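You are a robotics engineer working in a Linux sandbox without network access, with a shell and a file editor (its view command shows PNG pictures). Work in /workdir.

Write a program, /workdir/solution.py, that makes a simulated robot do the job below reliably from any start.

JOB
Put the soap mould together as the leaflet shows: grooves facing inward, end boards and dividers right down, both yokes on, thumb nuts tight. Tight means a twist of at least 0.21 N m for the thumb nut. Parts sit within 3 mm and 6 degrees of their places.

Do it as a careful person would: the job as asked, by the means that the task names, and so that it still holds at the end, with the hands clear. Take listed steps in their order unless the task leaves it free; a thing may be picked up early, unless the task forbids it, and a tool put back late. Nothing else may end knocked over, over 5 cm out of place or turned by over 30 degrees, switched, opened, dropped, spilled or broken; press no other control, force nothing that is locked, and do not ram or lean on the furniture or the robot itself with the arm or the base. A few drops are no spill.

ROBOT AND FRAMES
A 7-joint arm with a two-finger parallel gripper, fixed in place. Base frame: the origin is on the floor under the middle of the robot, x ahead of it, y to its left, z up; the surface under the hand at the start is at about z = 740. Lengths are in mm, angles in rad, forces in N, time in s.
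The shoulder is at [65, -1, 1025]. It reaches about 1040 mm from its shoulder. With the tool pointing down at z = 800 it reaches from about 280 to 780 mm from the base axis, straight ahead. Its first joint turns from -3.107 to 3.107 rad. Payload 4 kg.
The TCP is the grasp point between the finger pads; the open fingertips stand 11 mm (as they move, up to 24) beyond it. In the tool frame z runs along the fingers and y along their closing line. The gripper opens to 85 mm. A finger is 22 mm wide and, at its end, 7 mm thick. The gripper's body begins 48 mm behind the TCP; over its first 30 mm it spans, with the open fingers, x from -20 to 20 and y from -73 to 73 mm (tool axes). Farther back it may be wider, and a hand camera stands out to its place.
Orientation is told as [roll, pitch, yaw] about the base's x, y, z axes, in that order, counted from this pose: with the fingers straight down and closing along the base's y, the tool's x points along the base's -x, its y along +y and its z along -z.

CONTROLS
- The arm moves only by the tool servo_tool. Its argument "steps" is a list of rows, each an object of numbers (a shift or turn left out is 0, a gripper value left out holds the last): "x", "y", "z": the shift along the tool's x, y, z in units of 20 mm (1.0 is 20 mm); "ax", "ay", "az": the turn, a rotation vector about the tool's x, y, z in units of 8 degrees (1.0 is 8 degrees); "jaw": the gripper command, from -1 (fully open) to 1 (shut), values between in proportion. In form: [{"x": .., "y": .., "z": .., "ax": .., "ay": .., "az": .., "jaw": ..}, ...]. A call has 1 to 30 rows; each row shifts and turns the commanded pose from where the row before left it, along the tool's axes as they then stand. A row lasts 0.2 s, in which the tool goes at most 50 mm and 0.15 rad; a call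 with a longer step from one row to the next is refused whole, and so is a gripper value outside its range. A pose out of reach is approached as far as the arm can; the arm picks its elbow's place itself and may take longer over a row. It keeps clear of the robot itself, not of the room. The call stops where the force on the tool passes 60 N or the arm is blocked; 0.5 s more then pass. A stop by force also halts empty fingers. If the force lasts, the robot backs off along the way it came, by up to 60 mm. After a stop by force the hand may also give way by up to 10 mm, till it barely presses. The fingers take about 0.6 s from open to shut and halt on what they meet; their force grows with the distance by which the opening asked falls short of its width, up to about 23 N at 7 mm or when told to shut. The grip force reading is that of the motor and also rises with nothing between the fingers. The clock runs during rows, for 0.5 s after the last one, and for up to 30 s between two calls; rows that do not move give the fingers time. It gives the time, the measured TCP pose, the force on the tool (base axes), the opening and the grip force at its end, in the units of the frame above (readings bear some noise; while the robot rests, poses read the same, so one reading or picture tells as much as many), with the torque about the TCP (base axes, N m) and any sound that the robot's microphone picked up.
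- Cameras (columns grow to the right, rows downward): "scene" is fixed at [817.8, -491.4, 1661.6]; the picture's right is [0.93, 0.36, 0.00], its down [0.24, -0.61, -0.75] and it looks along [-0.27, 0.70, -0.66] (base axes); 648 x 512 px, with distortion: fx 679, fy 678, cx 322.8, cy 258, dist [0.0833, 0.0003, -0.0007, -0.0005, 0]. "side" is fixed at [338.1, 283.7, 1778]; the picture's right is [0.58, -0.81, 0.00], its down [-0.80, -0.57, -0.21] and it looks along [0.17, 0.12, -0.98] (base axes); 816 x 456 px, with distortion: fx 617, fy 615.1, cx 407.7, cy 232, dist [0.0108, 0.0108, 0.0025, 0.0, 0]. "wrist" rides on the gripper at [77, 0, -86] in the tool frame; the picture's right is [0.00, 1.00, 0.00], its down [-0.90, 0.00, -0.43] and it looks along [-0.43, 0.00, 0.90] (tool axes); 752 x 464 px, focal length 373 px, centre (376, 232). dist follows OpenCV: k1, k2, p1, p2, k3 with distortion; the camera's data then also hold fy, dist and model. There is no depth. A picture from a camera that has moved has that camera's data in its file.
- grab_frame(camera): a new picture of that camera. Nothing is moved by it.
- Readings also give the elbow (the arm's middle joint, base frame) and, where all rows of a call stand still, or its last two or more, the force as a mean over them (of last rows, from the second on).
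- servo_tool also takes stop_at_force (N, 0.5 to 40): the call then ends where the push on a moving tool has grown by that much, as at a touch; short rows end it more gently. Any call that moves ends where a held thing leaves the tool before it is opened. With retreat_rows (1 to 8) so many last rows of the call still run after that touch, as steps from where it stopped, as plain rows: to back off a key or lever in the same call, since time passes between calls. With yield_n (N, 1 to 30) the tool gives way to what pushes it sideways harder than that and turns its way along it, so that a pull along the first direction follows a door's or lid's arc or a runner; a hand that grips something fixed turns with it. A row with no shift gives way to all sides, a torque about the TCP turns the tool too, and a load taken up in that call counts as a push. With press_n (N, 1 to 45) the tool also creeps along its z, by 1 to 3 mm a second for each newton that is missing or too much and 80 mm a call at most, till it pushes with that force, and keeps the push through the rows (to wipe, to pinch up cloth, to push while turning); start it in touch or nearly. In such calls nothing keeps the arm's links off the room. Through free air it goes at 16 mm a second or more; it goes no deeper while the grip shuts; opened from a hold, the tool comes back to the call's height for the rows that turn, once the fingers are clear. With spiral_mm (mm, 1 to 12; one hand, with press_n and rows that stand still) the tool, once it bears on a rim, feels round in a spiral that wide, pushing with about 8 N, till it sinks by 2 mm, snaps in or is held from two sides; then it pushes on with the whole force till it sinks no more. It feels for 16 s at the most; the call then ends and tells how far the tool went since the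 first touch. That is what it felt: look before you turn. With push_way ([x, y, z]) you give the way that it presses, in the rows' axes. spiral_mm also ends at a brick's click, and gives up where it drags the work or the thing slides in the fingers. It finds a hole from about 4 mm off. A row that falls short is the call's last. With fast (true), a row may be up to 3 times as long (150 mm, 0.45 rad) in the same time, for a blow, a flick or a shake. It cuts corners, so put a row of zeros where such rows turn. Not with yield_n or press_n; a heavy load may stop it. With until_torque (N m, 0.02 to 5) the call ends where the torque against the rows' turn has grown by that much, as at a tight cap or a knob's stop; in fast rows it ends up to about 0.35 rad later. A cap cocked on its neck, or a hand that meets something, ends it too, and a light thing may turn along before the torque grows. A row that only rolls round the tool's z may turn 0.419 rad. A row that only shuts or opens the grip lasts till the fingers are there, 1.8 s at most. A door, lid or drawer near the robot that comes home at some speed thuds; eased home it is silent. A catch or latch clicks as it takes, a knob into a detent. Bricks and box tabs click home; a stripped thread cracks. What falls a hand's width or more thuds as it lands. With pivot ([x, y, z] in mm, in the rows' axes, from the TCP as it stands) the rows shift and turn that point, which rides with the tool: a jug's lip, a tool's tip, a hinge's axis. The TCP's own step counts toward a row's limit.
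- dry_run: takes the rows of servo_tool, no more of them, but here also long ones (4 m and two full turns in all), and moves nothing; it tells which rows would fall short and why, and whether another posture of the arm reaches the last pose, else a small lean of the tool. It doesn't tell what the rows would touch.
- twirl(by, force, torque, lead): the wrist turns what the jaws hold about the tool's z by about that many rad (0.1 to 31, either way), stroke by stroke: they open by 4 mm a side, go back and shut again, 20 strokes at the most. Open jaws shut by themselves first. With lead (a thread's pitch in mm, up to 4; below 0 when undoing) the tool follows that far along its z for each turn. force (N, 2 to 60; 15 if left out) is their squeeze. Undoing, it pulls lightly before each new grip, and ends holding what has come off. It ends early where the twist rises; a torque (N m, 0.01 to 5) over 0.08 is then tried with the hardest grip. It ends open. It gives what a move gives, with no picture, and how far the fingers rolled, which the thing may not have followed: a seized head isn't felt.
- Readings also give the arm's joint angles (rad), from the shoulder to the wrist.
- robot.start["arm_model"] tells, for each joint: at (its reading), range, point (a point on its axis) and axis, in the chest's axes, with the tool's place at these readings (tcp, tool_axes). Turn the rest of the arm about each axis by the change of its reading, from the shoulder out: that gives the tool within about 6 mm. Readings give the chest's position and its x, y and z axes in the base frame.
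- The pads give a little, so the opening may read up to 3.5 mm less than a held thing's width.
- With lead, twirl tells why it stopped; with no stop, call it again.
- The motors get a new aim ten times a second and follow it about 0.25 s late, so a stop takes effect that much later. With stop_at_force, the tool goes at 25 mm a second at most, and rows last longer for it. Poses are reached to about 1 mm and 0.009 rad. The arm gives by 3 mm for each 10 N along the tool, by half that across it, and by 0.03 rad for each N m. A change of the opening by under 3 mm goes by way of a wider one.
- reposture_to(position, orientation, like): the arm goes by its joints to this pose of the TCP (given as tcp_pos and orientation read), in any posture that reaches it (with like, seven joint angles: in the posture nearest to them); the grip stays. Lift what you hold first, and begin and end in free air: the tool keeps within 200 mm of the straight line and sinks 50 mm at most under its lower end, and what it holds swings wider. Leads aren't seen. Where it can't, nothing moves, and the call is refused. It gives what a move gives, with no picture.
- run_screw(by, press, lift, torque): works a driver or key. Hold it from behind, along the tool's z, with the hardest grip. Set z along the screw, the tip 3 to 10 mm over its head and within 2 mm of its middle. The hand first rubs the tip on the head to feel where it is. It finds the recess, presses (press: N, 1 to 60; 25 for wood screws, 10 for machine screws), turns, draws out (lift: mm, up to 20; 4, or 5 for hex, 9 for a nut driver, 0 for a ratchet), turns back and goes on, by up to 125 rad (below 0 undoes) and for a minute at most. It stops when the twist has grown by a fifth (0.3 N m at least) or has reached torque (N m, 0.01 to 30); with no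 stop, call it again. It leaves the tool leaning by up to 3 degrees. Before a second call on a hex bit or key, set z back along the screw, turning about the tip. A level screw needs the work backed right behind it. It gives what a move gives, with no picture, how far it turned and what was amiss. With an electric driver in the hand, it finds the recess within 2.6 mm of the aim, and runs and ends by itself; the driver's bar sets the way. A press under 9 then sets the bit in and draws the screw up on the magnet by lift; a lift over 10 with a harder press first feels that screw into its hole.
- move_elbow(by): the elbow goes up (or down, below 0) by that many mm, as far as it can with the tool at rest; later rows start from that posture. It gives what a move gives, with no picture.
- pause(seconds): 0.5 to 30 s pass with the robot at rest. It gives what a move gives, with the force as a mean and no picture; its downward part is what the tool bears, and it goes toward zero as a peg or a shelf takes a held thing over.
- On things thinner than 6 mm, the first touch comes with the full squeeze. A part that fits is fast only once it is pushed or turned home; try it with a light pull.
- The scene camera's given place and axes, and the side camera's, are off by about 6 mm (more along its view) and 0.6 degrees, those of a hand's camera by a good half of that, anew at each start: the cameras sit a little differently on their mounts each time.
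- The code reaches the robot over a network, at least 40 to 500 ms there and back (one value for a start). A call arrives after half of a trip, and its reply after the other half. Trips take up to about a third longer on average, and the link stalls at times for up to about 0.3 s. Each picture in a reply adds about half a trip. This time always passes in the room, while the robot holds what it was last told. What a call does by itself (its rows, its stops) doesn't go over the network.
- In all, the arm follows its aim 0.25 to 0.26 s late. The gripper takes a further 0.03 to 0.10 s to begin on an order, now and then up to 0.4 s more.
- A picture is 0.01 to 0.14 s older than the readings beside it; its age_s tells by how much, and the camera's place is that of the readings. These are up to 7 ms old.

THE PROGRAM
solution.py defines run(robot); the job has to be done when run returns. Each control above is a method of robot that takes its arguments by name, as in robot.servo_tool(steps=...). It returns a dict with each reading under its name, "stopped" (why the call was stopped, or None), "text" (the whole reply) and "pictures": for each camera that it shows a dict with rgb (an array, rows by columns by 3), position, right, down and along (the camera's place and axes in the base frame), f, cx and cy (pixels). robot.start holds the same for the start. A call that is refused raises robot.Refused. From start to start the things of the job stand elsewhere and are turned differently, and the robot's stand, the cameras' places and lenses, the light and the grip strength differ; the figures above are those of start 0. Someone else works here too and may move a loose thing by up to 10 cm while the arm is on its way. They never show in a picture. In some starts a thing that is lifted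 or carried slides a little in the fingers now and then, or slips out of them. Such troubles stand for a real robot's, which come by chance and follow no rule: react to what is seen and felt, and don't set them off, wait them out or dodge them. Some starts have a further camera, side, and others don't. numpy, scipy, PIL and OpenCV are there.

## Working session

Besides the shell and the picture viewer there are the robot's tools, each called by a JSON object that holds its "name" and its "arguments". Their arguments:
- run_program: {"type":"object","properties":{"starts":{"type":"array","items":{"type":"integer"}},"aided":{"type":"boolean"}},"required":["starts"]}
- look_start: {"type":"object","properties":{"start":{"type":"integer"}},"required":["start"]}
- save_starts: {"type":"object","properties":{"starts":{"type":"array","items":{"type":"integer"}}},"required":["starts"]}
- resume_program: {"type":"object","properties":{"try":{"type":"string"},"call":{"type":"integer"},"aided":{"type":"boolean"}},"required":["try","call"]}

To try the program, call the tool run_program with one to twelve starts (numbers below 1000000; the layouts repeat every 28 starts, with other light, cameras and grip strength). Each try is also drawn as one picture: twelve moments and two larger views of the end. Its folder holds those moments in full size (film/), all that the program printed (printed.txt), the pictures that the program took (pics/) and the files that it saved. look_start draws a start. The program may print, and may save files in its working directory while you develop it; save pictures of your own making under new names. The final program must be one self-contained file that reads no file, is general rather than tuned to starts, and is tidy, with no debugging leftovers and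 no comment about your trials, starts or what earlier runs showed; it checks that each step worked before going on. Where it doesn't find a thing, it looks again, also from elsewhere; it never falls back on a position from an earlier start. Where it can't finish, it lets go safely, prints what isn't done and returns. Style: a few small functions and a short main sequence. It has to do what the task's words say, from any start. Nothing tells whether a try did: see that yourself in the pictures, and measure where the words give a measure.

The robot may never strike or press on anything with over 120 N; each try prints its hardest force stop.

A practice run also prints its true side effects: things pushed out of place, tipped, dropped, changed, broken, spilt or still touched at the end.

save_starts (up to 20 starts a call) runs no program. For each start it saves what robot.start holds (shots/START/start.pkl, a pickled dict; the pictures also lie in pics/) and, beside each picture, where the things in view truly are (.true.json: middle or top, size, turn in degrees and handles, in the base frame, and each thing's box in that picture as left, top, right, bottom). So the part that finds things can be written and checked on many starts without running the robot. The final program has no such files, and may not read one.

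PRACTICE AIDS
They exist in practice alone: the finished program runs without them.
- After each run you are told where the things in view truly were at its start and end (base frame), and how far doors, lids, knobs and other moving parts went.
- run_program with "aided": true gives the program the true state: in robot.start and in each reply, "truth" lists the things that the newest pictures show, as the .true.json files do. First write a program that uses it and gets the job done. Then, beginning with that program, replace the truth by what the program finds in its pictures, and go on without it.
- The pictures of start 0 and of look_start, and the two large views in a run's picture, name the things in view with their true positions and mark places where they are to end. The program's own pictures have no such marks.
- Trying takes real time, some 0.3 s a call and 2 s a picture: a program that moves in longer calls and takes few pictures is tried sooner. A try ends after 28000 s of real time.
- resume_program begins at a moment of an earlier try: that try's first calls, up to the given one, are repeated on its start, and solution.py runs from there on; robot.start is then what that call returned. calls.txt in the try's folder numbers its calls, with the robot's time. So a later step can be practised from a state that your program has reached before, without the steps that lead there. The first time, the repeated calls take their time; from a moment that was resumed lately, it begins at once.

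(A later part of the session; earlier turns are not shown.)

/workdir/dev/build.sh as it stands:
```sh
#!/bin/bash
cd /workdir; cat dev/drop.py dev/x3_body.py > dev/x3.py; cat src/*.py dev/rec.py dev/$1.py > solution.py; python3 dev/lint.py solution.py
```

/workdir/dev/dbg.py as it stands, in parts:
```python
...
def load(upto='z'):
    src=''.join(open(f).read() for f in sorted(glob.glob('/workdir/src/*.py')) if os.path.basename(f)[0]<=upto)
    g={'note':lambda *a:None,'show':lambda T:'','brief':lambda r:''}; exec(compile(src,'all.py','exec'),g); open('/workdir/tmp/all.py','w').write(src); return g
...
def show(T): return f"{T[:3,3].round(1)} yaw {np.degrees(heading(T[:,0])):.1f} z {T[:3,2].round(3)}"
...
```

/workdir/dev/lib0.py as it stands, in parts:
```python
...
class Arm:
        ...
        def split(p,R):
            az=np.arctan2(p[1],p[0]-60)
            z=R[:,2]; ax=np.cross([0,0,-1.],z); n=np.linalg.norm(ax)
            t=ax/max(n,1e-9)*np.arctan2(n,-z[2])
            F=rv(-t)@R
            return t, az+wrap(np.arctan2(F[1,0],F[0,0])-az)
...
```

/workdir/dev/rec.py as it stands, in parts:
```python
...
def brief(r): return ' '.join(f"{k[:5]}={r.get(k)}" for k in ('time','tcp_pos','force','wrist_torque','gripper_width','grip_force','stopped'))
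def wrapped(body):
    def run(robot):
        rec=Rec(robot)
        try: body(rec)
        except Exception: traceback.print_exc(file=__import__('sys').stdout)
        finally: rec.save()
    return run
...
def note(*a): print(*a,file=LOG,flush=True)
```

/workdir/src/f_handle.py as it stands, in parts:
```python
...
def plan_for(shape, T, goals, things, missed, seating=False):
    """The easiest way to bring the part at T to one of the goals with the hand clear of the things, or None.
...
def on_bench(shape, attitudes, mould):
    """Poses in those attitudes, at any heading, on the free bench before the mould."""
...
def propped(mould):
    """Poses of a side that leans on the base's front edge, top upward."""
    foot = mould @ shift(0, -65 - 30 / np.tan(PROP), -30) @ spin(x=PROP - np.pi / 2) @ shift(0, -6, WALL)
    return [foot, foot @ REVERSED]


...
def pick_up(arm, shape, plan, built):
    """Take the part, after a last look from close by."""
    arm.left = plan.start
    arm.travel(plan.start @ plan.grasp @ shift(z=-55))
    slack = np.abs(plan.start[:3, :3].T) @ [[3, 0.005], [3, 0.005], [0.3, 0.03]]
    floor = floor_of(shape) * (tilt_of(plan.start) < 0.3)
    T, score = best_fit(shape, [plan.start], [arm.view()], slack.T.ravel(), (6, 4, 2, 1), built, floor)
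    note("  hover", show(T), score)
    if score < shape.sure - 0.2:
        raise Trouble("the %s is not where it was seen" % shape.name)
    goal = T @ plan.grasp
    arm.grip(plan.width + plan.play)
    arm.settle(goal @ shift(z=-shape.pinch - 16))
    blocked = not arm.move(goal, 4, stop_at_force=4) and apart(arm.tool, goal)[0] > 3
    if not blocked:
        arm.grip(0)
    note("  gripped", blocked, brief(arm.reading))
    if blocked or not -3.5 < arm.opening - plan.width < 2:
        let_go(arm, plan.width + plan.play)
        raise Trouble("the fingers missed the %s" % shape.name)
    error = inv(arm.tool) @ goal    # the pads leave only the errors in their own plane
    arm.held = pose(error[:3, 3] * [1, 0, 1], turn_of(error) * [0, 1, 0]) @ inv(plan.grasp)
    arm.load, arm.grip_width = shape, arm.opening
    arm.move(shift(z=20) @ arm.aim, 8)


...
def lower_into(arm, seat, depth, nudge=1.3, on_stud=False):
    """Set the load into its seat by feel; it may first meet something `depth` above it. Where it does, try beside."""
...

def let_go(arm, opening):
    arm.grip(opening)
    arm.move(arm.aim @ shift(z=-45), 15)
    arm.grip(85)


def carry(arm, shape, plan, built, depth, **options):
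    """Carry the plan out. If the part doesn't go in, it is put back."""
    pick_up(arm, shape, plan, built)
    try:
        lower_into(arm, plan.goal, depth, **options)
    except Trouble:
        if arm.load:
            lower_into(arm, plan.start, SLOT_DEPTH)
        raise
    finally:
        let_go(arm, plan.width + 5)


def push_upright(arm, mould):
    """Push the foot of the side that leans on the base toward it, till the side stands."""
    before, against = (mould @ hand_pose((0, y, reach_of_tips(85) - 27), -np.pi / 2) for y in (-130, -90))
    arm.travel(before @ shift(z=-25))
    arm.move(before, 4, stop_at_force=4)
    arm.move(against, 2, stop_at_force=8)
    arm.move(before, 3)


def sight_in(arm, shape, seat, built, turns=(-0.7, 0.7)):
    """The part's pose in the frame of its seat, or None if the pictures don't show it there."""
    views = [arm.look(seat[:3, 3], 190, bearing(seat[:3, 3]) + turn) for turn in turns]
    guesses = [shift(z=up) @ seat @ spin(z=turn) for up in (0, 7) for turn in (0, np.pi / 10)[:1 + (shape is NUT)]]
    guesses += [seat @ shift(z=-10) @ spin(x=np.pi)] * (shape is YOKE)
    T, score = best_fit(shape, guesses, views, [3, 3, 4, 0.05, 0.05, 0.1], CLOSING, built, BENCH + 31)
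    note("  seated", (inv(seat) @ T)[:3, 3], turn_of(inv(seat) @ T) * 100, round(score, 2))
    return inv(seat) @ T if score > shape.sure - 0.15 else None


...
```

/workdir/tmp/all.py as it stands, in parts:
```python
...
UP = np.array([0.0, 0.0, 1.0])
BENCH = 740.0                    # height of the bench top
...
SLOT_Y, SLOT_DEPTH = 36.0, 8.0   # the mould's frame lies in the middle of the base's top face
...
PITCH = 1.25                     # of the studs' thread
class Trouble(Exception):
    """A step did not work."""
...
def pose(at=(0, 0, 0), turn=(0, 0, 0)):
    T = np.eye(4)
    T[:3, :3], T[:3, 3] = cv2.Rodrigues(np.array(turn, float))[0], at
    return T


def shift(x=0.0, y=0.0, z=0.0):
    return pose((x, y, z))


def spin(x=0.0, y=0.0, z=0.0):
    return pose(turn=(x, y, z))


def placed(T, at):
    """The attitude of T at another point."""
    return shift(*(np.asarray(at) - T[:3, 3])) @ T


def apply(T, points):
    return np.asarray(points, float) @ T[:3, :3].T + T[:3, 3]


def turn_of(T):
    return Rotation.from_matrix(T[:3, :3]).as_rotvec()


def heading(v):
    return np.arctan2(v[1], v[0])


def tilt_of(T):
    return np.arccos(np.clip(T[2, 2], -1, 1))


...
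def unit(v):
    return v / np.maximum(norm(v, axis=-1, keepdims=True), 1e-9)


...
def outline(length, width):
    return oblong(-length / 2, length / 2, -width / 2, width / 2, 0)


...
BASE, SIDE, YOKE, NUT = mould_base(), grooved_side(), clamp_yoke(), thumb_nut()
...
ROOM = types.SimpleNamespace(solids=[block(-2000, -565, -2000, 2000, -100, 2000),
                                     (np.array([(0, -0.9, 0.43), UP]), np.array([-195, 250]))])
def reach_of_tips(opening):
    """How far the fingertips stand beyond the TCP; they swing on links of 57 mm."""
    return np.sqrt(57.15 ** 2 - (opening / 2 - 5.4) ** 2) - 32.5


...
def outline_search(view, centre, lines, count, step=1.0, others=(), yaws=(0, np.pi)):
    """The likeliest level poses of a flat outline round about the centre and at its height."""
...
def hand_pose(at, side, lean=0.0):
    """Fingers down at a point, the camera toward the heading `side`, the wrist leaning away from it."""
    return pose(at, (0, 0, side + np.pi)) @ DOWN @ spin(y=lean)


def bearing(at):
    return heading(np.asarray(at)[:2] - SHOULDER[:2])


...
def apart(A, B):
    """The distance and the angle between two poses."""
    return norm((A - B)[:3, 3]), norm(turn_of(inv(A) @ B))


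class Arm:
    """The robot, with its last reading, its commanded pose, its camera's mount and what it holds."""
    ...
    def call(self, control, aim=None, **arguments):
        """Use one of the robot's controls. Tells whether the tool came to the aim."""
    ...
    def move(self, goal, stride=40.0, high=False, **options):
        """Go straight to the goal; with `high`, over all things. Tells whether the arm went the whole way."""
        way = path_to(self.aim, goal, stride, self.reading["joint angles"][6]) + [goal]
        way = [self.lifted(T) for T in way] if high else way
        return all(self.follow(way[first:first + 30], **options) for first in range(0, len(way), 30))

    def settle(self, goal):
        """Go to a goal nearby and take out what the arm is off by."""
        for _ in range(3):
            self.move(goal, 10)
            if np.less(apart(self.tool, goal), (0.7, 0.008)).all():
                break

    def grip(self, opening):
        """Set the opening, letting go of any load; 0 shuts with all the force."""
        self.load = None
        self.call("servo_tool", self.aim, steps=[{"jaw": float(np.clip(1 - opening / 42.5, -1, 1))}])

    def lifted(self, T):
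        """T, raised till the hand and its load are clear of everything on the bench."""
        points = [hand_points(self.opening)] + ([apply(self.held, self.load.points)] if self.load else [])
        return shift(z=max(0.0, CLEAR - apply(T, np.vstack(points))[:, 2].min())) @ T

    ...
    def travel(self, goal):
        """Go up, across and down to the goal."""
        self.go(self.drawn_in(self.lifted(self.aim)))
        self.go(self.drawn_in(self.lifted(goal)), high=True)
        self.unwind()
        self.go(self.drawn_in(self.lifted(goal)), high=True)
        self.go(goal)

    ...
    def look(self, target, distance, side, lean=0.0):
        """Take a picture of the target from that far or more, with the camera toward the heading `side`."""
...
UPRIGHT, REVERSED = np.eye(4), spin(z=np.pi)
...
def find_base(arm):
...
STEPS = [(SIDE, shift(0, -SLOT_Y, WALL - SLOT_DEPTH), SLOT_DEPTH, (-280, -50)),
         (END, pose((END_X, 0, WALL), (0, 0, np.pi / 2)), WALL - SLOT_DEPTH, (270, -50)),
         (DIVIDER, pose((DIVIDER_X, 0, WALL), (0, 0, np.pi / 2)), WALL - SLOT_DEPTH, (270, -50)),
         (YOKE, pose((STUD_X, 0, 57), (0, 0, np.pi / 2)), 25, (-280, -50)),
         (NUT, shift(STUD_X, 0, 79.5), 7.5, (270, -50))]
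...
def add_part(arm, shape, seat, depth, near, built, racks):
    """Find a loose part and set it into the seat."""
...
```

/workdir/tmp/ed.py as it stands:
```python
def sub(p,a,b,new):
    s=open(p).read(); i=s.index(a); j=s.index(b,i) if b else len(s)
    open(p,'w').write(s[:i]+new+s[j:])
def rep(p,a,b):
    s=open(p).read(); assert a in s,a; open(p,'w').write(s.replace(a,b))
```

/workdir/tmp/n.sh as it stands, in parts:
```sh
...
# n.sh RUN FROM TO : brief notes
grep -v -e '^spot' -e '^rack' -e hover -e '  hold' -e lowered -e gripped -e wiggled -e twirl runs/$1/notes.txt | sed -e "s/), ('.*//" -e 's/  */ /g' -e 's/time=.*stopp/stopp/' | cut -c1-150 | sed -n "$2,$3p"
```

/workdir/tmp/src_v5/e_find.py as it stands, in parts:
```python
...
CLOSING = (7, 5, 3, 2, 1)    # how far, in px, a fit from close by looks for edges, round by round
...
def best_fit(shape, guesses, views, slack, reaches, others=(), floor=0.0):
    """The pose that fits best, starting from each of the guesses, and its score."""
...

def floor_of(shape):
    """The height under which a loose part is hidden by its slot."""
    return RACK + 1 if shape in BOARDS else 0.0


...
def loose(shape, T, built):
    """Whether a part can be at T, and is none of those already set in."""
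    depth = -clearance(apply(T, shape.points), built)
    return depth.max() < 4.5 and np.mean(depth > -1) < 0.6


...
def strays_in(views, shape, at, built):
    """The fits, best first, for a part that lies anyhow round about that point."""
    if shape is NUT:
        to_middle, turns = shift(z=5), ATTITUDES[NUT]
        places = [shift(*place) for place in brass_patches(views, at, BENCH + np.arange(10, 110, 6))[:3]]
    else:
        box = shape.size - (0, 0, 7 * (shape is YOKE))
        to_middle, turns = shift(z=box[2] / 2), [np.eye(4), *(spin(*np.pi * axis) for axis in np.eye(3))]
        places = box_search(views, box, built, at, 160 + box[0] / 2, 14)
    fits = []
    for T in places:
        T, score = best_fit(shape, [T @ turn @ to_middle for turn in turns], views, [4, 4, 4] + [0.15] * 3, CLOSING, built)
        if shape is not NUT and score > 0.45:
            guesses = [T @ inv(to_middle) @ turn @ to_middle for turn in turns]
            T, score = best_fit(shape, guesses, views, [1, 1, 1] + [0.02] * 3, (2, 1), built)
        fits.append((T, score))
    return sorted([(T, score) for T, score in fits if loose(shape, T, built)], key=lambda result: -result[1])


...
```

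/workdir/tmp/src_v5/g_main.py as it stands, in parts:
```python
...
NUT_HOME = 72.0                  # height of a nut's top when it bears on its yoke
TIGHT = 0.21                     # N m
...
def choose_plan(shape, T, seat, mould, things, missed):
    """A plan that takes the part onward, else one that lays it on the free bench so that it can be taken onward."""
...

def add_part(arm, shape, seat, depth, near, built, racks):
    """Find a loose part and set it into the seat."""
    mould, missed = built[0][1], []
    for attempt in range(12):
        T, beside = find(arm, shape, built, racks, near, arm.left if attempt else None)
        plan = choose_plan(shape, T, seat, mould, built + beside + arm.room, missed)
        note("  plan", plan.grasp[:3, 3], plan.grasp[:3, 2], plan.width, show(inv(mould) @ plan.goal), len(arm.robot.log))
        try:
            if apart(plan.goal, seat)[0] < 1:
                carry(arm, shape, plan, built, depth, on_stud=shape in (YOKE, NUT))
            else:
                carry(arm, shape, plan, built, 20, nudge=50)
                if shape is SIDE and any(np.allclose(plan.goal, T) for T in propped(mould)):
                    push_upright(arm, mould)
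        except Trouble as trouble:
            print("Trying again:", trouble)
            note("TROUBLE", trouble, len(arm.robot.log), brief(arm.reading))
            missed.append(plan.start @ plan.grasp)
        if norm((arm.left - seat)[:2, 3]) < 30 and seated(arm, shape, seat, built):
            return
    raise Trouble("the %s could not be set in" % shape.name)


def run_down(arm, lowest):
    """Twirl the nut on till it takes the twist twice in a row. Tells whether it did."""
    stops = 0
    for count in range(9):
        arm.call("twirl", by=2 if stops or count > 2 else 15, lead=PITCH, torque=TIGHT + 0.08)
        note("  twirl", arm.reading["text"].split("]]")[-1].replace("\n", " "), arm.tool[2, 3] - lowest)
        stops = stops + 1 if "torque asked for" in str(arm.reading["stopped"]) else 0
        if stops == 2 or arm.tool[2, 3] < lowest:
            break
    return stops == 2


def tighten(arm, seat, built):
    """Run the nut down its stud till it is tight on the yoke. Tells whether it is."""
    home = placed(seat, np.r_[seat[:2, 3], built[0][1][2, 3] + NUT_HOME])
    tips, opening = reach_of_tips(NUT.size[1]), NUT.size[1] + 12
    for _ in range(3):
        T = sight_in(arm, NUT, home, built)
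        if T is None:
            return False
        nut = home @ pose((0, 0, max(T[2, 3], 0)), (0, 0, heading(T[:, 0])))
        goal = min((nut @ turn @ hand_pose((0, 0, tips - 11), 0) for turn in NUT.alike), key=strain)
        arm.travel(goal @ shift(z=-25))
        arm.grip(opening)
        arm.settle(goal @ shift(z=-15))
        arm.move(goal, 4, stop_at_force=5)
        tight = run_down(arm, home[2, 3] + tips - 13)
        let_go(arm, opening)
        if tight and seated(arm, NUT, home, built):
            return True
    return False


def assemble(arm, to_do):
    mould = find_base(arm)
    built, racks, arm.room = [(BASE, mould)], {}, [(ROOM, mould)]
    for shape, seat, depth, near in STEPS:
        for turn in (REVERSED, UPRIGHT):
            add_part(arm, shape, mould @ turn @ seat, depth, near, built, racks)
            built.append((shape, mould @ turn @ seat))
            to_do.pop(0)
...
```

```bash
cd /workdir; python3 - <<'E'
import sys; sys.path.insert(0,'tmp')
from ed import *
rep('src/f_handle.py','''        let_go(arm, plan.width + plan.play)
        raise Trouble("the fingers missed''','''        raise Trouble("the fingers missed''')
sub('src/f_handle.py','def let_go(','def push_upright','''def let_go(arm, opening):
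    arm.grip(opening)
    arm.move(arm.aim @ shift(z=-45), 15)
    arm.grip(85)


def carry(arm, shape, plan, built, depth, **options):
    """Carry the plan out. If the part doesn't go in, it is put back."""
    try:
        pick_up(arm, shape, plan, built)
        lower_into(arm, plan.goal, depth, **options)
    except Trouble:
        if arm.load:
            lower_into(arm, plan.start, SLOT_DEPTH)
        raise
    finally:
        let_go(arm, max(arm.opening, plan.width) + 5)


''')
E
cat > dev/x4.py <<'E'
_find=find
FORCE={}
def find(arm, shape, built, racks, near, last):
    if FORCE.pop('last',None): last=arm.left
    return _find(arm, shape, built, racks, near, last)
def main(robot):
    arm=Arm(robot); mould=find_base(arm); built,racks,arm.room=[(BASE,mould)],{},[(ROOM,mould)]
    for turn in (REVERSED, UPRIGHT):
        last=None
        for i in range(4):
            T,beside=find(arm,NUT,built,racks,(270,-50),last)
            note("MESS",show(T))
            if T[2,2]<-0.8: break
            if T[2,2]>0.8: turns=[(T@t)[:3,1]*1.7 for t in NUT.alike]
            else: turns=[unit(np.cross(T[:3,2],-UP))*0.96]
            things=built+beside+arm.room
            plan=plan_for(NUT,T,on_bench(NUT,[spin(*t)@T for t in turns],mould),things,[]) or plan_for(NUT,T,on_bench(NUT,[T],mould),things,[])
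            try: carry(arm,NUT,plan,built,20,nudge=50)
            except Trouble as t: note("MESS TROUBLE",t)
            last=arm.left
        FORCE['last']=True; arm.left=T
        note("MESS DONE")
        add_part(arm,NUT,mould@turn@STEPS[4][1],7.5,(270,-50),built,racks)
        built.append((NUT,mould@turn@STEPS[4][1]))
    print("done")
run = wrapped(main)
E
bash dev/build.sh x4
```

```text
undefined self top
undefined T top
undefined axis top
undefined heights top
```

{"name": "run_program", "arguments": {"starts": [10,14,19], "aided": true}}

```text
start 10: the program ran to its end; ended at 692 s after 258 calls; force stops 0; side effects: none; picture: runs/026_start10/film.png
truly, at the start (base frame, mm): grooved side middle [662.0, -269.0, 771.0], turned -135.0 degrees; end board middle [305.0, -626.0, 771.0], turned -135.0 degrees; divider middle [234.0, -697.0, 771.0], turned -135.0 degrees; clamp yoke middle [639.0, -211.0, 760.0], turned 36.0 degrees; grooved side middle [701.0, -308.0, 771.0], turned 45.0 degrees; end board middle [344.0, -665.0, 771.0], turned -135.0 degrees; divider middle [273.0, -735.0, 771.0], turned -135.0 degrees; clamp yoke middle [507.0, -200.0, 748.0], turned 101.0 degrees; thumb nut middle [239.0, -506.0, 747.0], turned -102.0 degrees; thumb nut middle [168.0, -597.0, 747.0], turned -1.0 degrees; mould base middle [446.0, -463.0, 791.0], turned -135.0 degrees; dividers board middle [269.0, -661.0, 746.0], turned -135.0 degrees
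truly, at the end (base frame, mm): grooved side middle [662.0, -269.0, 771.0], turned -135.0 degrees; end board middle [305.0, -626.0, 771.0], turned -135.0 degrees; divider middle [234.0, -697.0, 771.0], turned -135.0 degrees; clamp yoke middle [639.0, -211.0, 760.0], turned 36.0 degrees; grooved side middle [701.0, -308.0, 771.0], turned 45.0 degrees; end board middle [344.0, -665.0, 771.0], turned -135.0 degrees; divider middle [273.0, -735.0, 771.0], turned -135.0 degrees; clamp yoke middle [507.0, -200.0, 748.0], turned 101.0 degrees; thumb nut middle [509.0, -399.0, 842.0], turned -45.0 degrees; thumb nut middle [382.0, -527.0, 842.0], turned -38.0 degrees; mould base middle [446.0, -463.0, 791.0], turned -135.0 degrees; dividers board middle [269.0, -661.0, 746.0], turned -135.0 degrees; mould leaflet middle [669.0, -686.0, 873.0], turned -135.0 degrees; sides board middle [662.0, -269.0, 746.0], turned -135.0 degrees
Trying again: the thumb nut slipped out of the fingers
done

start 14: the program ran to its end; ended at 626 s after 216 calls; force stops 0; side effects: none; picture: runs/026_start14/film.png
truly, at the start (base frame, mm): grooved side middle [697.0, -233.0, 771.0], turned -135.0 degrees; end board middle [332.0, -579.0, 771.0], turned -132.0 degrees; divider middle [265.0, -654.0, 771.0], turned -132.0 degrees; clamp yoke middle [645.0, -110.0, 755.0], turned -27.0 degrees; grooved side middle [736.0, -272.0, 771.0], turned 45.0 degrees; end board middle [373.0, -616.0, 771.0], turned -132.0 degrees; divider middle [306.0, -690.0, 771.0], turned -132.0 degrees; clamp yoke middle [508.0, -217.0, 748.0], turned 13.0 degrees; thumb nut middle [250.0, -528.0, 759.0], turned -23.0 degrees; thumb nut middle [173.0, -539.0, 747.0], turned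 -77.0 degrees; sides board middle [697.0, -233.0, 746.0], turned -135.0 degrees
truly, at the end (base frame, mm): grooved side middle [697.0, -233.0, 771.0], turned -135.0 degrees; end board middle [332.0, -579.0, 771.0], turned -132.0 degrees; divider middle [265.0, -654.0, 771.0], turned -132.0 degrees; clamp yoke middle [645.0, -110.0, 755.0], turned -27.0 degrees; grooved side middle [736.0, -272.0, 771.0], turned 45.0 degrees; end board middle [373.0, -616.0, 771.0], turned -132.0 degrees; divider middle [306.0, -690.0, 771.0], turned -132.0 degrees; clamp yoke middle [508.0, -217.0, 748.0], turned 13.0 degrees; thumb nut middle [369.0, -313.0, 769.0], turned 165.0 degrees; thumb nut middle [369.0, -310.0, 747.0], turned 25.0 degrees; sides board middle [697.0, -233.0, 746.0], turned -135.0 degrees; mould base middle [482.0, -428.0, 791.0], turned -135.0 degrees
Traceback (most recent call last):
  File "solution.py", line 1227, in run
    try: body(rec)
         ~~~~^^^^^
  File "solution.py", line 1243, in main
    T,beside=find(arm,NUT,built,racks,(270,-50),last)
             ~~~~^^^^^^^^^^^^^^^^^^^^^^^^^^^^^^^^^^^^
  File "solution.py", line 1237, in find
    return _find(arm, shape, built, racks, near, last)
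  File "solution.py", line 862, in find
    raise Trouble("no loose %s was found" % shape.name)
<run_path>.Trouble: no loose thumb nut was found

start 19: the program ran to its end; ended at 743 s after 273 calls; force stops 0; side effects: none; picture: runs/026_start19/film.png
truly, at the start (base frame, mm): grooved side middle [638.0, -236.0, 771.0], turned -137.0 degrees; end board middle [269.0, -590.0, 771.0], turned -135.0 degrees; divider middle [199.0, -661.0, 771.0], turned -135.0 degrees; clamp yoke middle [569.0, -127.0, 755.0], turned -14.0 degrees; grooved side middle [675.0, -276.0, 771.0], turned 43.0 degrees; end board middle [308.0, -629.0, 771.0], turned -135.0 degrees; divider middle [238.0, -700.0, 771.0], turned -135.0 degrees; clamp yoke middle [457.0, -212.0, 748.0], turned 53.0 degrees; thumb nut middle [159.0, -491.0, 747.0], turned 4.0 degrees; thumb nut middle [83.0, -593.0, 747.0], turned 116.0 degrees; sides board middle [638.0, -237.0, 746.0], turned -137.0 degrees; mould base middle [411.0, -428.0, 791.0], turned -135.0 degrees
truly, at the end (base frame, mm): grooved side middle [638.0, -236.0, 771.0], turned -137.0 degrees; end board middle [269.0, -590.0, 771.0], turned -135.0 degrees; divider middle [199.0, -661.0, 771.0], turned -135.0 degrees; clamp yoke middle [569.0, -127.0, 755.0], turned -14.0 degrees; grooved side middle [675.0, -276.0, 771.0], turned 43.0 degrees; end board middle [308.0, -629.0, 771.0], turned -135.0 degrees; divider middle [238.0, -700.0, 771.0], turned -135.0 degrees; clamp yoke middle [457.0, -212.0, 748.0], turned 53.0 degrees; thumb nut middle [474.0, -363.0, 842.0], turned 67.0 degrees; thumb nut middle [347.0, -491.0, 842.0], turned -152.0 degrees; mould base middle [411.0, -427.0, 791.0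], turned -135.0 degrees; dividers board middle [234.0, -626.0, 746.0], turned -135.0 degrees; mould leaflet middle [675.0, -609.0, 873.0], turned -132.0 degrees; sides board middle [638.0, -237.0, 746.0], turned -137.0 degrees
done
```

```bash
cd /workdir; for s in 10 14 19; do echo "== $s"; grep -v -e '^spot' -e '^rack' -e hover -e '  hold' -e lowered -e gripped -e wiggled -e '^base' runs/026_start$s/notes.txt | sed -e 's/  */ /g' -e 's/time=.*stopp/stopp/' | cut -c1-170; done
```

```text
== 10
examined thumb nut [ 239.1 -506.5 755.6] yaw -156.1 z [-0.03 0.02 1. ] 0.7220274622405395
MESS [ 239.1 -506.5 755.6] yaw -156.1 z [-0.03 0.02 1. ]
strays thumb nut 49 [('[ 328.2 -357.1 754.8] yaw -56.9 z [-0.84 -0.55 0. ]', 0.77), ('[ 192. -568.3 778.6] yaw 13.0 z [-0.01 -0.04 1. ]', 0.63), ('[ 217. -536. 798.3] yaw
MESS [ 328.2 -357.1 754.8] yaw -56.9 z [-0.84 -0.55 0. ]
strays thumb nut 81 [('[ 337.5 -353.4 740. ] yaw 172.1 z [ 0.01 -0.02 -1. ]', 0.7), ('[ 195.1 -564.6 778.1] yaw 45.1 z [0.56 0.58 0.59]', 0.63), ('[ 217.4 -535.5 798.8] y
MESS [ 337.5 -353.4 740. ] yaw 172.1 z [ 0.01 -0.02 -1. ]
MESS DONE
strays thumb nut 87 [('[ 337.6 -353.4 739.8] yaw 173.5 z [ 0.02 -0.02 -1. ]', 0.72), ('[ 189. -572.6 775.4] yaw -0.5 z [-0. -0.04 1. ]', 0.6), ('[ 217.8 -536.8 798.6] yaw
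 plan [ 10.02 -0. -26.91] [-0.64 0. 0.76] 28.5 [ 7.4 -160. -8. ] yaw 169.8 z [ 0.99 -0.01 0.14] 87
TROUBLE the thumb nut slipped out of the fingers 100 stopp=None
strays thumb nut 107 [('[ 325.4 -413.6 755.4] yaw 55.4 z [0.02 0. 1. ]', 0.75), ('[ 188.9 -571.6 776. ] yaw 2.5 z [-0.01 -0.03 1. ]', 0.59), ('[ 216.7 -536.1 798.5] yaw 1
 plan [-0. 0. 10.96] [ 0. -0. -1.] 28.5 [-90. 0. 79.5] yaw -72.0 z [-0. -0. 1.] 107
 seated [0.04 0.92 0.02] [-1.22 -1.34 -0.39] 0.67
examined thumb nut [ 168.4 -596.9 755.7] yaw 14.3 z [-0.03 -0.02 1. ] 0.6594495690185662
MESS [ 168.4 -596.9 755.7] yaw 14.3 z [-0.03 -0.02 1. ]
strays thumb nut 165 [('[ 337.1 -342. 755.5] yaw -20.8 z [0.62 0.78 0.01]', 0.72)]
MESS [ 337.1 -342. 755.5] yaw -20.8 z [0.62 0.78 0.01]
strays thumb nut 195 [('[ 328.5 -349.9 740.5] yaw 150.7 z [ 0.02 -0.02 -1. ]', 0.73)]
MESS [ 328.5 -349.9 740.5] yaw 150.7 z [ 0.02 -0.02 -1. ]
MESS DONE
strays thumb nut 201 [('[ 328.6 -349.9 740.1] yaw -174.1 z [ 0.02 -0.02 -1. ]', 0.72)]
 plan [-10.02 -0. -26.91] [0.64 0. 0.76] 28.5 [ 7.3 -158.5 -8.1] yaw 23.6 z [0.97 0.2 0.12] 201
strays thumb nut 233 [('[ 328.2 -357.8 755. ] yaw 108.1 z [-0.57 -0.82 -0.01]', 0.7)]
 plan [-11.45 0. 6.12] [ 0.72 -0. -0.7 ] 28.5 [90. 0. 79.5] yaw 36.0 z [ 0. -0. 1.] 233
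 seated [ 0.15 0.22 -0.61] [ 3.92 -0.56 12.15] 0.71
== 14
examined thumb nut [ 173.1 -538.7 756.6] yaw -165.1 z [-0.08 -0.04 1. ] 0.6616844036263162
MESS [ 173.1 -538.7 756.6] yaw -165.1 z [-0.08 -0.04 1. ]
strays thumb nut 44 [('[ 366.3 -315.3 755.8] yaw -30.3 z [-0.82 -0.57 -0.01]', 0.73), ('[ 247.2 -533.2 763.6] yaw -4.8 z [0.02 0.04 1. ]', 0.69), ('[ 269.2 -501.5 790. ] 
MESS [ 366.3 -315.3 755.8] yaw -30.3 z [-0.82 -0.57 -0.01]
strays thumb nut 70 [('[ 247.5 -533.1 763.7] yaw -4.0 z [0.03 0.04 1. ]', 0.68), ('[ 369.6 -309.6 741.4] yaw 151.4 z [ 0.01 -0.01 -1. ]', 0.67), ('[ 269.4 -501.7 789.8] y
strays thumb nut 76 [('[ 250.6 -528.2 768.1] yaw -150.2 z [-0.03 -0. 1. ]', 0.72), ('[ 367.1 -312. 745.4] yaw -176.5 z [ 0.04 0.03 -1. ]', 0.64)]
MESS [ 250.6 -528.2 768.1] yaw -150.2 z [-0.03 -0. 1. ]
strays thumb nut 112 [('[ 369.9 -310.7 758.6] yaw 5.7 z [ 0.04 -0.17 0.98]', 0.45)]
strays thumb nut 118 [('[ 371. -310. 756.8] yaw 5.2 z [ 0.27 -0.06 0.96]', 0.45)]
examined thumb nut [ 371.9 -309.8 758.9] yaw 73.2 z [0.4 0.23 0.89] 0.4225008151080764
examined thumb nut [ 370. -313.7 757.2] yaw -103.8 z [ 0.1 -0.51 0.86] 0.4346228408485809
examined thumb nut [ 371.3 -311.1 758.4] yaw -26.8 z [ 0.28 -0.21 0.94] 0.43442565634348274
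examined thumb nut [ 371.3 -311.4 759. ] yaw -27.5 z [ 0.25 -0.25 0.94] 0.4536219826954242
strays thumb nut 156 []
strays thumb nut 162 [('[ 366.8 -321.1 772.1] yaw 142.5 z [-0.23 -0.97 -0.01]', 0.66)]
strays thumb nut 168 [('[ 368.8 -310.8 758.6] yaw 3.6 z [-0.08 -0.18 0.98]', 0.42)]
strays thumb nut 175 []
strays thumb nut 181 [('[ 369.8 -310.4 751.8] yaw 6.8 z [ 0.05 -0.04 1. ]', 0.48)]
strays thumb nut 187 [('[ 370.3 -309.9 754.9] yaw 4.7 z [ 0.08 -0.15 0.99]', 0.46)]
strays thumb nut 193 [('[ 370.5 -311.9 758.5] yaw -26.9 z [ 0.11 -0.3 0.95]', 0.46)]
strays thumb nut 199 [('[ 370.6 -311.6 758.2] yaw -25.4 z [ 0.14 -0.28 0.95]', 0.45)]
strays thumb nut 205 [('[ 356.9 -318.2 755. ] yaw 173.4 z [ 0.13 0.99 -0.01]', 0.4)]
strays thumb nut 211 []
strays thumb nut 217 []
== 19
examined thumb nut [ 82.4 -593.4 755.1] yaw 25.2 z [-0.03 -0.02 1. ] 0.6896301817631598
MESS [ 82.4 -593.4 755.1] yaw 25.2 z [-0.03 -0.02 1. ]
strays thumb nut 45 [('[ 284.2 -325.3 755.5] yaw -174.6 z [-0.02 -0. 1. ]', 0.69), ('[ 160.4 -489.5 757.3] yaw 21.4 z [-0.02 0.02 1. ]', 0.62)]
MESS [ 284.2 -325.3 755.5] yaw -174.6 z [-0.02 -0. 1. ]
strays thumb nut 78 [('[ 302.8 -308.3 754.6] yaw -7.7 z [0.63 0.78 0.01]', 0.68), ('[ 159. -490.6 755.8] yaw 22.3 z [-0. 0.01 1. ]', 0.66)]
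MESS [ 302.8 -308.3 754.6] yaw -7.7 z [0.63 0.78 0.01]
strays thumb nut 105 [('[ 293.4 -314.2 739.7] yaw 150.2 z [ 0.02 -0.01 -1. ]', 0.68), ('[ 163.2 -487. 759.9] yaw 13.9 z [-0.03 0.03 1. ]', 0.53)]
MESS [ 293.4 -314.2 739.7] yaw 150.2 z [ 0.02 -0.01 -1. ]
MESS DONE
strays thumb nut 111 [('[ 159.4 -490.3 756.1] yaw 21.6 z [0. 0.01 1. ]', 0.68), ('[ 293.1 -314.2 739.6] yaw -175.2 z [ 0.01 0.01 -1. ]', 0.67)]
strays thumb nut 117 [('[ 293.3 -315.1 740.7] yaw -174.5 z [ 0.03 0.03 -1. ]', 0.72), ('[ 158.6 -491.6 755. ] yaw -121.7 z [-0.01 -0.01 1. ]', 0.71)]
 plan [-13.41 -0. -25.01] [0.78 0. 0.62] 28.5 [ -7.3 -161.5 -7.8] yaw -168.2 z [-0.98 -0.2 0.09] 117
strays thumb nut 146 [('[ 159.8 -490. 756.5] yaw 21.5 z [-0. 0.01 1. ]', 0.67), ('[ 301.9 -309.3 754.5] yaw 130.9 z [0.55 0.84 0.01]', 0.66)]
strays thumb nut 152 [('[ 158.7 -491.6 755.1] yaw 164.7 z [-0.02 0.02 1. ]', 0.7), ('[ 299.6 -315.2 755.3] yaw 25.8 z [ 0.02 -0.02 1. ]', 0.49)]
 plan [ 0. -0. 10.96] [-0. 0. -1.] 28.5 [-90. 0. 79.5] yaw 108.0 z [-0. 0. 1.] 152
 seated [ 0.03 1.22 -0.48] [-2.81 0.79 9.08] 0.7
examined thumb nut [ 302.2 -309.4 754.3] yaw 146.5 z [0.55 0.84 0. ] 0.6482948586606796
MESS [ 302.2 -309.4 754.3] yaw 146.5 z [0.55 0.84 0. ]
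strays thumb nut 215 [('[ 292.7 -314.3 740.3] yaw 154.9 z [ 0.02 -0.01 -1. ]', 0.67)]
MESS [ 292.7 -314.3 740.3] yaw 154.9 z [ 0.02 -0.01 -1. ]
MESS DONE
strays thumb nut 221 [('[ 292.6 -314.2 739.9] yaw -169.8 z [ 0.02 -0. -1. ]', 0.66)]
 plan [ 13.41 0. -25.01] [-0.78 -0. 0.62] 28.5 [ -7.1 -162.1 -7.4] yaw 9.5 z [-0.95 -0.28 0.14] 221
strays thumb nut 250 [('[ 301.5 -308. 755. ] yaw 75.0 z [0.47 0.88 0.01]', 0.64)]
 plan [-11.45 0. 6.12] [ 0.72 -0. -0.7 ] 28.5 [90. -0. 79.5] yaw -36.0 z [-0. -0. 1.] 250
 seated [-0.04 0.25 0.28] [ 1.86 -0.29 2.44] 0.71
```

```bash
cd /workdir; cat tmp/q7.py; ls runs | wc -l; ls runs | tr '\n' ' '; python3 - <<'E'
import pickle
log=pickle.load(open('runs/025_start14/log.pkl','rb'))
print(log[0][2]['truth'][:2]); print(log[0][2].keys())
E
```

```text
import sys; sys.path.insert(0,'dev')
from dbg import *
def track(run,names,tol=2.5):
    log=loadlog(run); seen=[]
    for i,(n,k,r) in enumerate(log):
        for t in r.get('truth',[]):
            if t['name'] in names:
                key=np.r_[t['centre'],t['tilt']/3]
                if not any(nm==t['name'] and norm(key-k2)<tol for nm,k2 in seen): seen.append((t['name'],key)); print(i,t['name'],t['centre'],t['yaw'],t['tilt'])
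if __name__=='__main__': track(sys.argv[1],sys.argv[2].split(','),float(sys.argv[3]) if len(sys.argv)>3 else 2.5)
79
003_start0 004_start25 005_start25 006_start1 006_start11 006_start12 006_start17 006_start20 006_start23 006_start24 006_start27 006_start3 006_start7 006_start8 006_start9 007_start3 008_start3 009_start1 009_start12 010_start0 010_start11 010_start17 010_start21 010_start23 010_start24 010_start25 010_start7 010_start8 010_start9 011_start1 011_start7 012_start7 013_start7 014_start7 015_start0 015_start23 015_start25 015_start9 016_start0 017_start28 018_start10 018_start13 018_start14 018_start15 018_start2 018_start4 018_start5 018_start6 019_start2 019_start4 019_start5 019_start6 020_start30 020_start33 020_start38 020_start41 021_start10 021_start13 021_start14 021_start5 022_start10 022_start14 022_start16 022_start5 023_start10 023_start14 023_start16 023_start5 024_start10 024_start14 024_start16 024_start5 025_start10 025_start14 025_start15 025_start18 026_start10 026_start14 026_start19 [{'name': 'grooved side', 'centre': [697.0, -233.0, 771.0], 'size': [210.0, 12.0, 55.0], 'yaw': -135.0, 'tilt': 0, 'foot_top_z': [744.0, 799.0]}, {'name': 'end board', 'centre': [332.0, -579.0, 771.0], 'size': [67.0, 8.0, 55.0], 'yaw': -132.0, 'tilt': 0, 'foot_top_z': [744.0, 799.0]}]
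dict_keys(['stopped', 'text', 'time', 'tcp_pos', 'orientation', 'force', 'wrist_torque', 'gripper_width', 'grip_force', 'joint angles', 'elbow', 'chest position', 'chest axes', 'truth', 'pictures', 'arm_model'])
```

```bash
cd /workdir; cat > tmp/q9.py <<'E'
import pickle,glob,os,numpy as np
from numpy.linalg import norm
for d in sorted(glob.glob('runs/0*')):
    p=d+'/log.pkl'
    if not os.path.exists(p): continue
    try: log=pickle.load(open(p,'rb'))
    except Exception as e: print(d,'bad'); continue
    if not isinstance(log,list) or not log or len(log[0])!=3: continue
    seen={}; grips=[]; out=[]; fixed={}
    for i,(n,k,r) in enumerate(log):
        if not isinstance(r,dict): continue
        if r.get('gripper_width',85)<60 and 'tcp_pos' in r: grips.append(np.array(r['tcp_pos']))
        for t in r.get('truth',[]):
            c=np.array(t['centre']); nm=t['name']
            if nm in('mould base','sides board','dividers board'):
                fixed.setdefault(nm,[]).append(c); continue
            S=seen.setdefault(nm,[])
            if not any(norm(c-s)<6 for s in S):
                S.append(c)
                if len(S)>2 and not any(norm((c-g)[:2])<50 for g in grips) : out.append((i,nm,c.tolist()))
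    mv={k:round(float(np.ptp(np.array(v),axis=0).max()),1) for k,v in fixed.items()}
    print(d[5:],{k[:5]:v for k,v in mv.items() if v>1},out[:2],flush=True)
E
timeout 550 python3 tmp/q9.py 2>&1 | grep -v '{} \[\]' | cut -c1-200
```

```text
009_start1 {'divid': 3.0} []
010_start11 {'divid': 5.0} []
010_start17 {'divid': 13.0} [(239, 'divider', [288.0, -736.0, 771.0]), (239, 'thumb nut', [230.0, -574.0, 759.0])]
010_start23 {'divid': 3.0} []
010_start7 {'divid': 3.0, 'sides': 2.0} []
010_start9 {'divid': 3.0} []
011_start7 {'divid': 3.0} []
015_start23 {} [(216, 'clamp yoke', [504.0, -279.0, 760.0])]
015_start25 {} [(273, 'clamp yoke', [346.0, -245.0, 748.0])]
015_start9 {'mould': 2.0, 'divid': 2.0} []
020_start30 {} [(111, 'end board', [428.0, -523.0, 753.0])]
020_start33 {} [(99, 'end board', [298.0, -544.0, 755.0]), (122, 'divider', [298.0, -754.0, 742.0])]
020_start41 {} [(141, 'divider', [349.0, -748.0, 749.0])]
021_start10 {'divid': 2.0} [(492, 'thumb nut', [169.0, -479.0, 747.0])]
021_start13 {'divid': 2.0} [(197, 'divider', [367.0, -315.0, 883.0]), (198, 'divider', [368.0, -315.0, 802.0])]
021_start14 {} [(54, 'grooved side', [433.0, -301.0, 759.0])]
021_start5 {} [(114, 'end board', [362.0, -595.0, 752.0]), (131, 'end board', [362.0, -595.0, 772.0])]
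023_start10 {'divid': 2.0} []
023_start14 {} [(54, 'grooved side', [502.0, -370.0, 798.0]), (229, 'end board', [368.0, -316.0, 884.0])]
023_start16 {} [(54, 'grooved side', [493.0, -313.0, 798.0]), (245, 'grooved side', [307.0, -634.0, 796.0])]
023_start5 {} [(234, 'end board', [297.0, -315.0, 861.0]), (235, 'end board', [298.0, -315.0, 781.0])]
024_start10 {'divid': 2.0} [(276, 'clamp yoke', [429.0, -234.0, 749.0]), (392, 'thumb nut', [149.0, -541.0, 747.0])]
024_start14 {} [(56, 'grooved side', [508.0, -366.0, 798.0])]
024_start16 {} [(58, 'grooved side', [505.0, -306.0, 798.0])]
024_start5 {} [(106, 'end board', [209.0, -587.0, 756.0]), (194, 'end board', [209.0, -586.0, 776.0])]
025_start10 {'divid': 2.0} []
025_start14 {} [(54, 'grooved side', [511.0, -364.0, 798.0]), (161, 'end board', [369.0, -314.0, 881.0])]
025_start15 {} [(135, 'end board', [339.0, -501.0, 797.0])]
025_start18 {} [(181, 'end board', [299.0, -314.0, 861.0]), (182, 'end board', [299.0, -315.0, 785.0])]
```

```bash
cd /workdir; cat > tmp/q10.py <<'E'
import pickle,glob,os,numpy as np
from numpy.linalg import norm
# things that lay at rest at one place and were later seen at rest elsewhere, with no grip in between
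for d in sorted(glob.glob('runs/0*')):
    p=d+'/log.pkl'
    if not os.path.exists(p): continue
    try: log=pickle.load(open(p,'rb'))
    except Exception as e: continue
    if not isinstance(log,list) or not log or len(log[0])!=3: continue
    seen={}; out=[]; lastgrip=-1; grips=[]
    for i,(n,k,r) in enumerate(log):
        if not isinstance(r,dict): continue
        if r.get('grip_force',0)>15: grips.append((i,np.array(r['tcp_pos']),r['gripper_width']))
        for t in r.get('truth',[]):
            c=np.array(t['centre']); nm=t['name']
            if nm not in('thumb nut','clamp yoke'): continue
            S=seen.setdefault(nm,[])
            if not any(norm(c-s)<8 for s,_ in S):
                S.append((c,i))
                w=(26,31) if nm=='thumb nut' else (19,25)
                if len(S)>2 and c[2]<765 and not any(w[0]<g[2]<w[1] and i-g[0]<25 for g in grips): out.append((nm,[(s.tolist(),j) for s,j in S if s[2]<765]))
    if out: print(d[5:],out[0],flush=True)
E
timeout 550 python3 tmp/q10.py 2>&1 | cut -c1-260
```

```text
010_start17 ('thumb nut', [([221.0, -571.0, 759.0], 0), ([112.0, -622.0, 747.0], 0), ([230.0, -574.0, 759.0], 239)])
011_start7 ('clamp yoke', [([548.0, -87.0, 748.0], 0), ([481.0, -293.0, 751.0], 0), ([548.0, -87.0, 758.0], 321), ([301.0, -310.0, 753.0], 396)])
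015_start23 ('clamp yoke', [([630.0, -139.0, 755.0], 0), ([460.0, -228.0, 751.0], 0), ([504.0, -279.0, 760.0], 216)])
```

```bash
cd /workdir; for r in 015_start23 015_start25; do echo == $r; python3 tmp/q7.py $r 'clamp yoke' 6 | head -8; grep -n -e "TROUBLE" -e "examined clamp" runs/$r/notes.txt | cut -c1-170|head -8; done; cat runs/*/printed.txt | grep -i -e "Trying" | sort | uniq -c | sort -rn
```

```text
== 015_start23
0 clamp yoke [630.0, -139.0, 755.0] 18.0 7
0 clamp yoke [460.0, -228.0, 751.0] -138.0 90
215 clamp yoke [461.0, -229.0, 772.0] -138.0 93
216 clamp yoke [504.0, -279.0, 760.0] -145.0 180
310 clamp yoke [505.0, -278.0, 781.0] -145.0 180
311 clamp yoke [504.0, -278.0, 877.0] -145.0 180
312 clamp yoke [440.0, -401.0, 871.0] 135.0 173
314 clamp yoke [441.0, -400.0, 865.0] 135.0 173
58:examined clamp yoke [ 454.7 -221.8  749.4] yaw -137.9 z [-0.67  0.74 -0.06] 0.6948980777346714
63:TROUBLE the clamp yoke slipped out of the fingers 220 time=522.1 tcp_p=[457.0, -223.5, 932.5] force=[-0.3, 0.5, 0.0] wrist=[-0.03, 0.01, 0.01] gripp=84.9 grip_=0.0 sto
67:examined clamp yoke [ 464.  -325.5  754.3] yaw -45.1 z [-0.71 -0.71  0.01] 0.12670193450424075
68:examined clamp yoke [ 227.1 -553.8  758.7] yaw 135.5 z [-0.11  0.14  0.98] 0.12303448607968721
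70:examined clamp yoke [ 287.2 -529.3  750.5] yaw -46.2 z [0.72 0.69 0.03] 0.24047191919510616
71:examined clamp yoke [ 286.9 -479.1  761.8] yaw 46.4 z [ 0.21 -0.2   0.96] 0.6303918633425432
74:TROUBLE the fingers have no room beside the clamp yoke 250 time=616.0 tcp_p=[279.9, -476.4, 865.5] force=[0.0, -0.3, 0.3] wrist=[0.01, -0.01, 0.02] gripp=84.9 grip_=0.
76:examined clamp yoke [ 497.6 -282.5  759.7] yaw 34.4 z [-0.05 -0.03  1.  ] 0.46413991350544936
== 015_start25
0 clamp yoke [645.0, -99.0, 756.0] -48.0 6
0 clamp yoke [433.0, -211.0, 748.0] -148.0 0
245 clamp yoke [645.0, -98.0, 775.0] -48.0 6
246 clamp yoke [644.0, -99.0, 872.0] -48.0 6
247 clamp yoke [474.0, -365.0, 861.0] -45.0 2
251 clamp yoke [475.0, -363.0, 848.0] -45.0 2
254 clamp yoke [474.0, -364.0, 839.0] -45.0 2
255 clamp yoke [475.0, -364.0, 819.0] -45.0 1
67:examined clamp yoke [644.2 -98.6 764.2] yaw 132.3 z [-0.12  0.05  0.99] 0.7971263512127861
76:examined clamp yoke [ 433.3 -211.3  756.8] yaw 32.1 z [-0.03  0.02  1.  ] 0.8271937313579896
81:TROUBLE the fingers missed the clamp yoke 281 time=608.8 tcp_p=[431.0, -211.3, 812.1] force=[0.0, -0.4, -0.3] wrist=[0.04, -0.02, -0.03] gripp=85.3 grip_=0.0 stopp=Non
85:examined clamp yoke [ 345.8 -245.2  757.1] yaw 32.3 z [-0.04  0.04  1.  ] 0.7672134742958637
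     15 Trying again: the grooved side was dropped for practice
     11 Trying again: the end board was dropped for practice
     11 Trying again: the end board does not go into its place
      9 Trying again: the arm did not get where it was sent (None)
      7 Trying again: the thumb nut was dropped for practice
      7 Trying again: the divider was dropped for practice
      5 Trying again: the thumb nut slipped out of the fingers
      5 Trying again: the clamp yoke was dropped for practice
      4 Trying again: the clamp yoke slipped out of the fingers
      2 Trying again: the grooved side slipped out of the fingers
      2 Trying again: the fingers missed the thumb nut
      2 Trying again: the end board slipped out of the fingers
      2 Trying again: the clamp yoke does not go into its place
      1 Trying again: the fingers missed the end board
      1 Trying again: the fingers missed the clamp yoke
      1 Trying again: the fingers have no room beside the clamp yoke
      1 Trying again: the divider slipped out of the fingers
      1 Trying again: the arm did not get where it was sent (stopped in row 4: the arm was blocked (hand on something outside); the commanded pose is now the measured one)
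```

```bash
cd /workdir; python3 - <<'E'
import sys; sys.path.insert(0,'tmp')
from ed import *
rep('src/e_find.py','''    return sorted([(T, score) for T, score in fits if loose(shape, T, built)], key=lambda result: -result[1])
''','''    fits = [(T, score) for T, score in fits if loose(shape, T, built)]
    return sorted(fits, key=lambda result: norm(result[0][:2, 3] - at[:2]) / 2000 - result[1])
''')
rep('src/e_find.py','"""The fits, best first, for a part that lies anyhow round about that point."""','"""The fits for a part that lies anyhow round about that point, the best and nearest first."""')
rep('src/e_find.py','''def floor_of(shape):''','''def follow_base(arm, built):
    """Measure the base anew. If it has been shifted, so has all that is built on it."""
    mould = built[0][1]
    views = [arm.look(mould[:3, 3], 280, heading(mould[:, 1]) + turn) for turn in (-1.4, 0, 1.4)]
    guesses = outline_search(views[1], mould[:3, 3], outline(*BASE.size[:2]), 8, 2.0)
    guesses = [mould] + [T if T[:3, 1] @ mould[:3, 1] > 0 else T @ REVERSED for T in guesses]
    T, score = best_fit(BASE, guesses, views, [10, 10, 0.01, 1e-4, 1e-4, 0.05], (8, 5, 3, 2, 1))
    note("base again", (inv(mould) @ T)[:3, 3], turn_of(inv(mould) @ T) * 100, round(score, 2))
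    if score > 0.5 and np.greater(apart(T, mould), (1, 0.012)).any():
        built[:] = [(shape, T @ inv(mould) @ place) for shape, place in built]


def floor_of(shape):''')
sub('src/g_main.py','def add_part(',None,'''def run_down(arm, lowest):
    """Twirl the nut on till it takes the twist twice in a row. Tells whether it did."""
    stops = 0
    for count in range(9):
        arm.call("twirl", by=2 if stops or count > 2 else 15, lead=PITCH, torque=TIGHT + 0.08)
        note("  twirl", arm.reading["text"].split("]]")[-1].replace("\\n", " "), arm.tool[2, 3] - lowest)
        stops = stops + 1 if "torque asked for" in str(arm.reading["stopped"]) else 0
        if stops == 2 or arm.tool[2, 3] < lowest:
            break
    return stops == 2


def tighten(arm, seat, built):
    """Run the nut down its stud till it is tight on the yoke. Gives False if the nut has come off."""
    home = placed(seat, np.r_[seat[:2, 3], built[0][1][2, 3] + NUT_HOME])
    tips, opening = reach_of_tips(NUT.size[1]), NUT.size[1] + 12
    for _ in range(4):
        T = next(sightings(arm, NUT, home, built), None)
        if T is None:
            return False
        nut = home @ pose((0, 0, max(T[2, 3], 0)), (0, 0, heading(T[:, 0])))
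        goal = min((nut @ turn @ hand_pose((0, 0, tips - 11), 0) for turn in NUT.alike), key=strain)
        arm.travel(goal @ shift(z=-25))
        arm.grip(opening)
        arm.settle(goal @ shift(z=-15))
        arm.move(goal, 4, stop_at_force=5)
        tight = run_down(arm, home[2, 3] + tips - 13)
        let_go(arm, opening)
        if tight and seated(arm, NUT, home, built):
            return True
    raise Trouble("the thumb nut does not get tight")


def move_part(arm, shape, plan, seat, depth, built):
    """Carry out a plan, be it to the seat or to the bench."""
    mould = built[0][1]
    if apart(plan.goal, seat)[0] < 1:
        carry(arm, shape, plan, built, depth, on_stud=shape in (YOKE, NUT))
    else:
        carry(arm, shape, plan, built, 20, nudge=50)
        if shape is SIDE and any(np.allclose(plan.goal, T) for T in propped(mould)):
            push_upright(arm, mould)


def add_part(arm, shape, place, depth, near, built, racks):
    """Find a loose part, set it into its place in the mould, and add it to what is built."""
    missed = []
    for attempt in range(12):
        mould, seat = built[0][1], built[0][1] @ place
        T, beside = find(arm, shape, built, racks, near, arm.left if attempt else None)
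        plan = choose_plan(shape, T, seat, mould, built + beside + arm.room, missed)
        note("  plan", plan.grasp[:3, 3], plan.grasp[:3, 2], plan.width, show(inv(mould) @ plan.goal), len(arm.robot.log))
        try:
            move_part(arm, shape, plan, seat, depth, built)
        except Trouble as trouble:
            print("Trying again:", trouble)
            note("TROUBLE", trouble, len(arm.robot.log), brief(arm.reading))
            missed.append(plan.start @ plan.grasp)
        if norm((arm.left - seat)[:2, 3]) < 30 and seated(arm, shape, seat, built):
            if shape is not NUT or tighten(arm, seat, built):
                built.append((shape, seat))
                return
        follow_base(arm, built)
    raise Trouble("the %s could not be set in" % shape.name)


def assemble(arm, to_do):
    mould = find_base(arm)
    built, racks, arm.room = [(BASE, mould)], {}, [(ROOM, mould)]
    for shape, place, depth, near in STEPS:
        for turn in (REVERSED, UPRIGHT):
            add_part(arm, shape, turn @ place, depth, near, built, racks)
            to_do.pop(0)


def run(robot):
    arm = Arm(robot)
    to_do = ["the %s %s" % (which, step[0].name) for step in STEPS for which in ("first", "second")]
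    try:
        assemble(arm, to_do)
        print("The mould is together and both thumb nuts are tight.")
    except Trouble as trouble:
        print("Stopped: %s. Not done: %s." % (trouble, ", ".join(to_do)))
    try:
        arm.grip(85)
        arm.travel(arm.lifted(arm.aim))
    except Trouble as trouble:
        print("The hand may not be clear:", trouble)
''')
sub('src/f_handle.py','def sight_in(',None,'''def sightings(arm, shape, seat, built):
    """The part's pose in the frame of its seat, for each of two rounds of pictures that shows it there."""
    guesses = [shift(z=up) @ seat @ spin(z=turn) for up in (0, 7) for turn in (0, np.pi / 10)[:1 + (shape is NUT)]]
    guesses += [seat @ shift(z=-10) @ spin(x=np.pi)] * (shape is YOKE)
    for turns in ((-0.7, 0.7), (-1.4, 0, 1.4)):
        views = [arm.look(seat[:3, 3], 190, bearing(seat[:3, 3]) + turn) for turn in turns]
        T, score = best_fit(shape, guesses, views, [3, 3, 4, 0.05, 0.05, 0.1], CLOSING, built, BENCH + 31)
        note("  seated", (inv(seat) @ T)[:3, 3], turn_of(inv(seat) @ T) * 100, round(score, 2))
        if score > shape.sure - 0.15:
            yield inv(seat) @ T


def seated(arm, shape, seat, built):
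    """Whether pictures show the part in its seat. A board may lean as far as its groove lets it."""
    return any(norm(apply(T, shape.middle) - shape.middle) < 2.8 and tilt_of(T) < 0.12
               for T in sightings(arm, shape, seat, built))
''')
E
cat > dev/x5.py <<'E'
_add_part=add_part
def add_part(arm, shape, place, depth, near, built, racks):
    if len(built) in (1,4):
        mould=built[0][1]; s=1 if len(built)==1 else -1
        x=60*s
        before, against = (mould @ hand_pose((x, y, reach_of_tips(85) - 22), -np.pi / 2) for y in (-110, -45))
        arm.travel(before @ shift(z=-25)); arm.move(before, 4, stop_at_force=4); arm.move(against, 2, stop_at_force=25); note("PUSHED",brief(arm.reading)); arm.move(before, 3)
        if s<0: follow_base(arm,built)
    _add_part(arm, shape, place, depth, near, built, racks)
    follow_base(arm,built)
run=wrapped(run)
E
cat > dev/x6.py <<'E'
_add_part=add_part
def add_part(arm, shape, place, depth, near, built, racks):
    _add_part(arm, shape, place, depth, near, built, racks)
    follow_base(arm,built)
run=wrapped(run)
E
bash dev/build.sh x5
```

```text
undefined self top
undefined T top
undefined axis top
undefined heights top
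```

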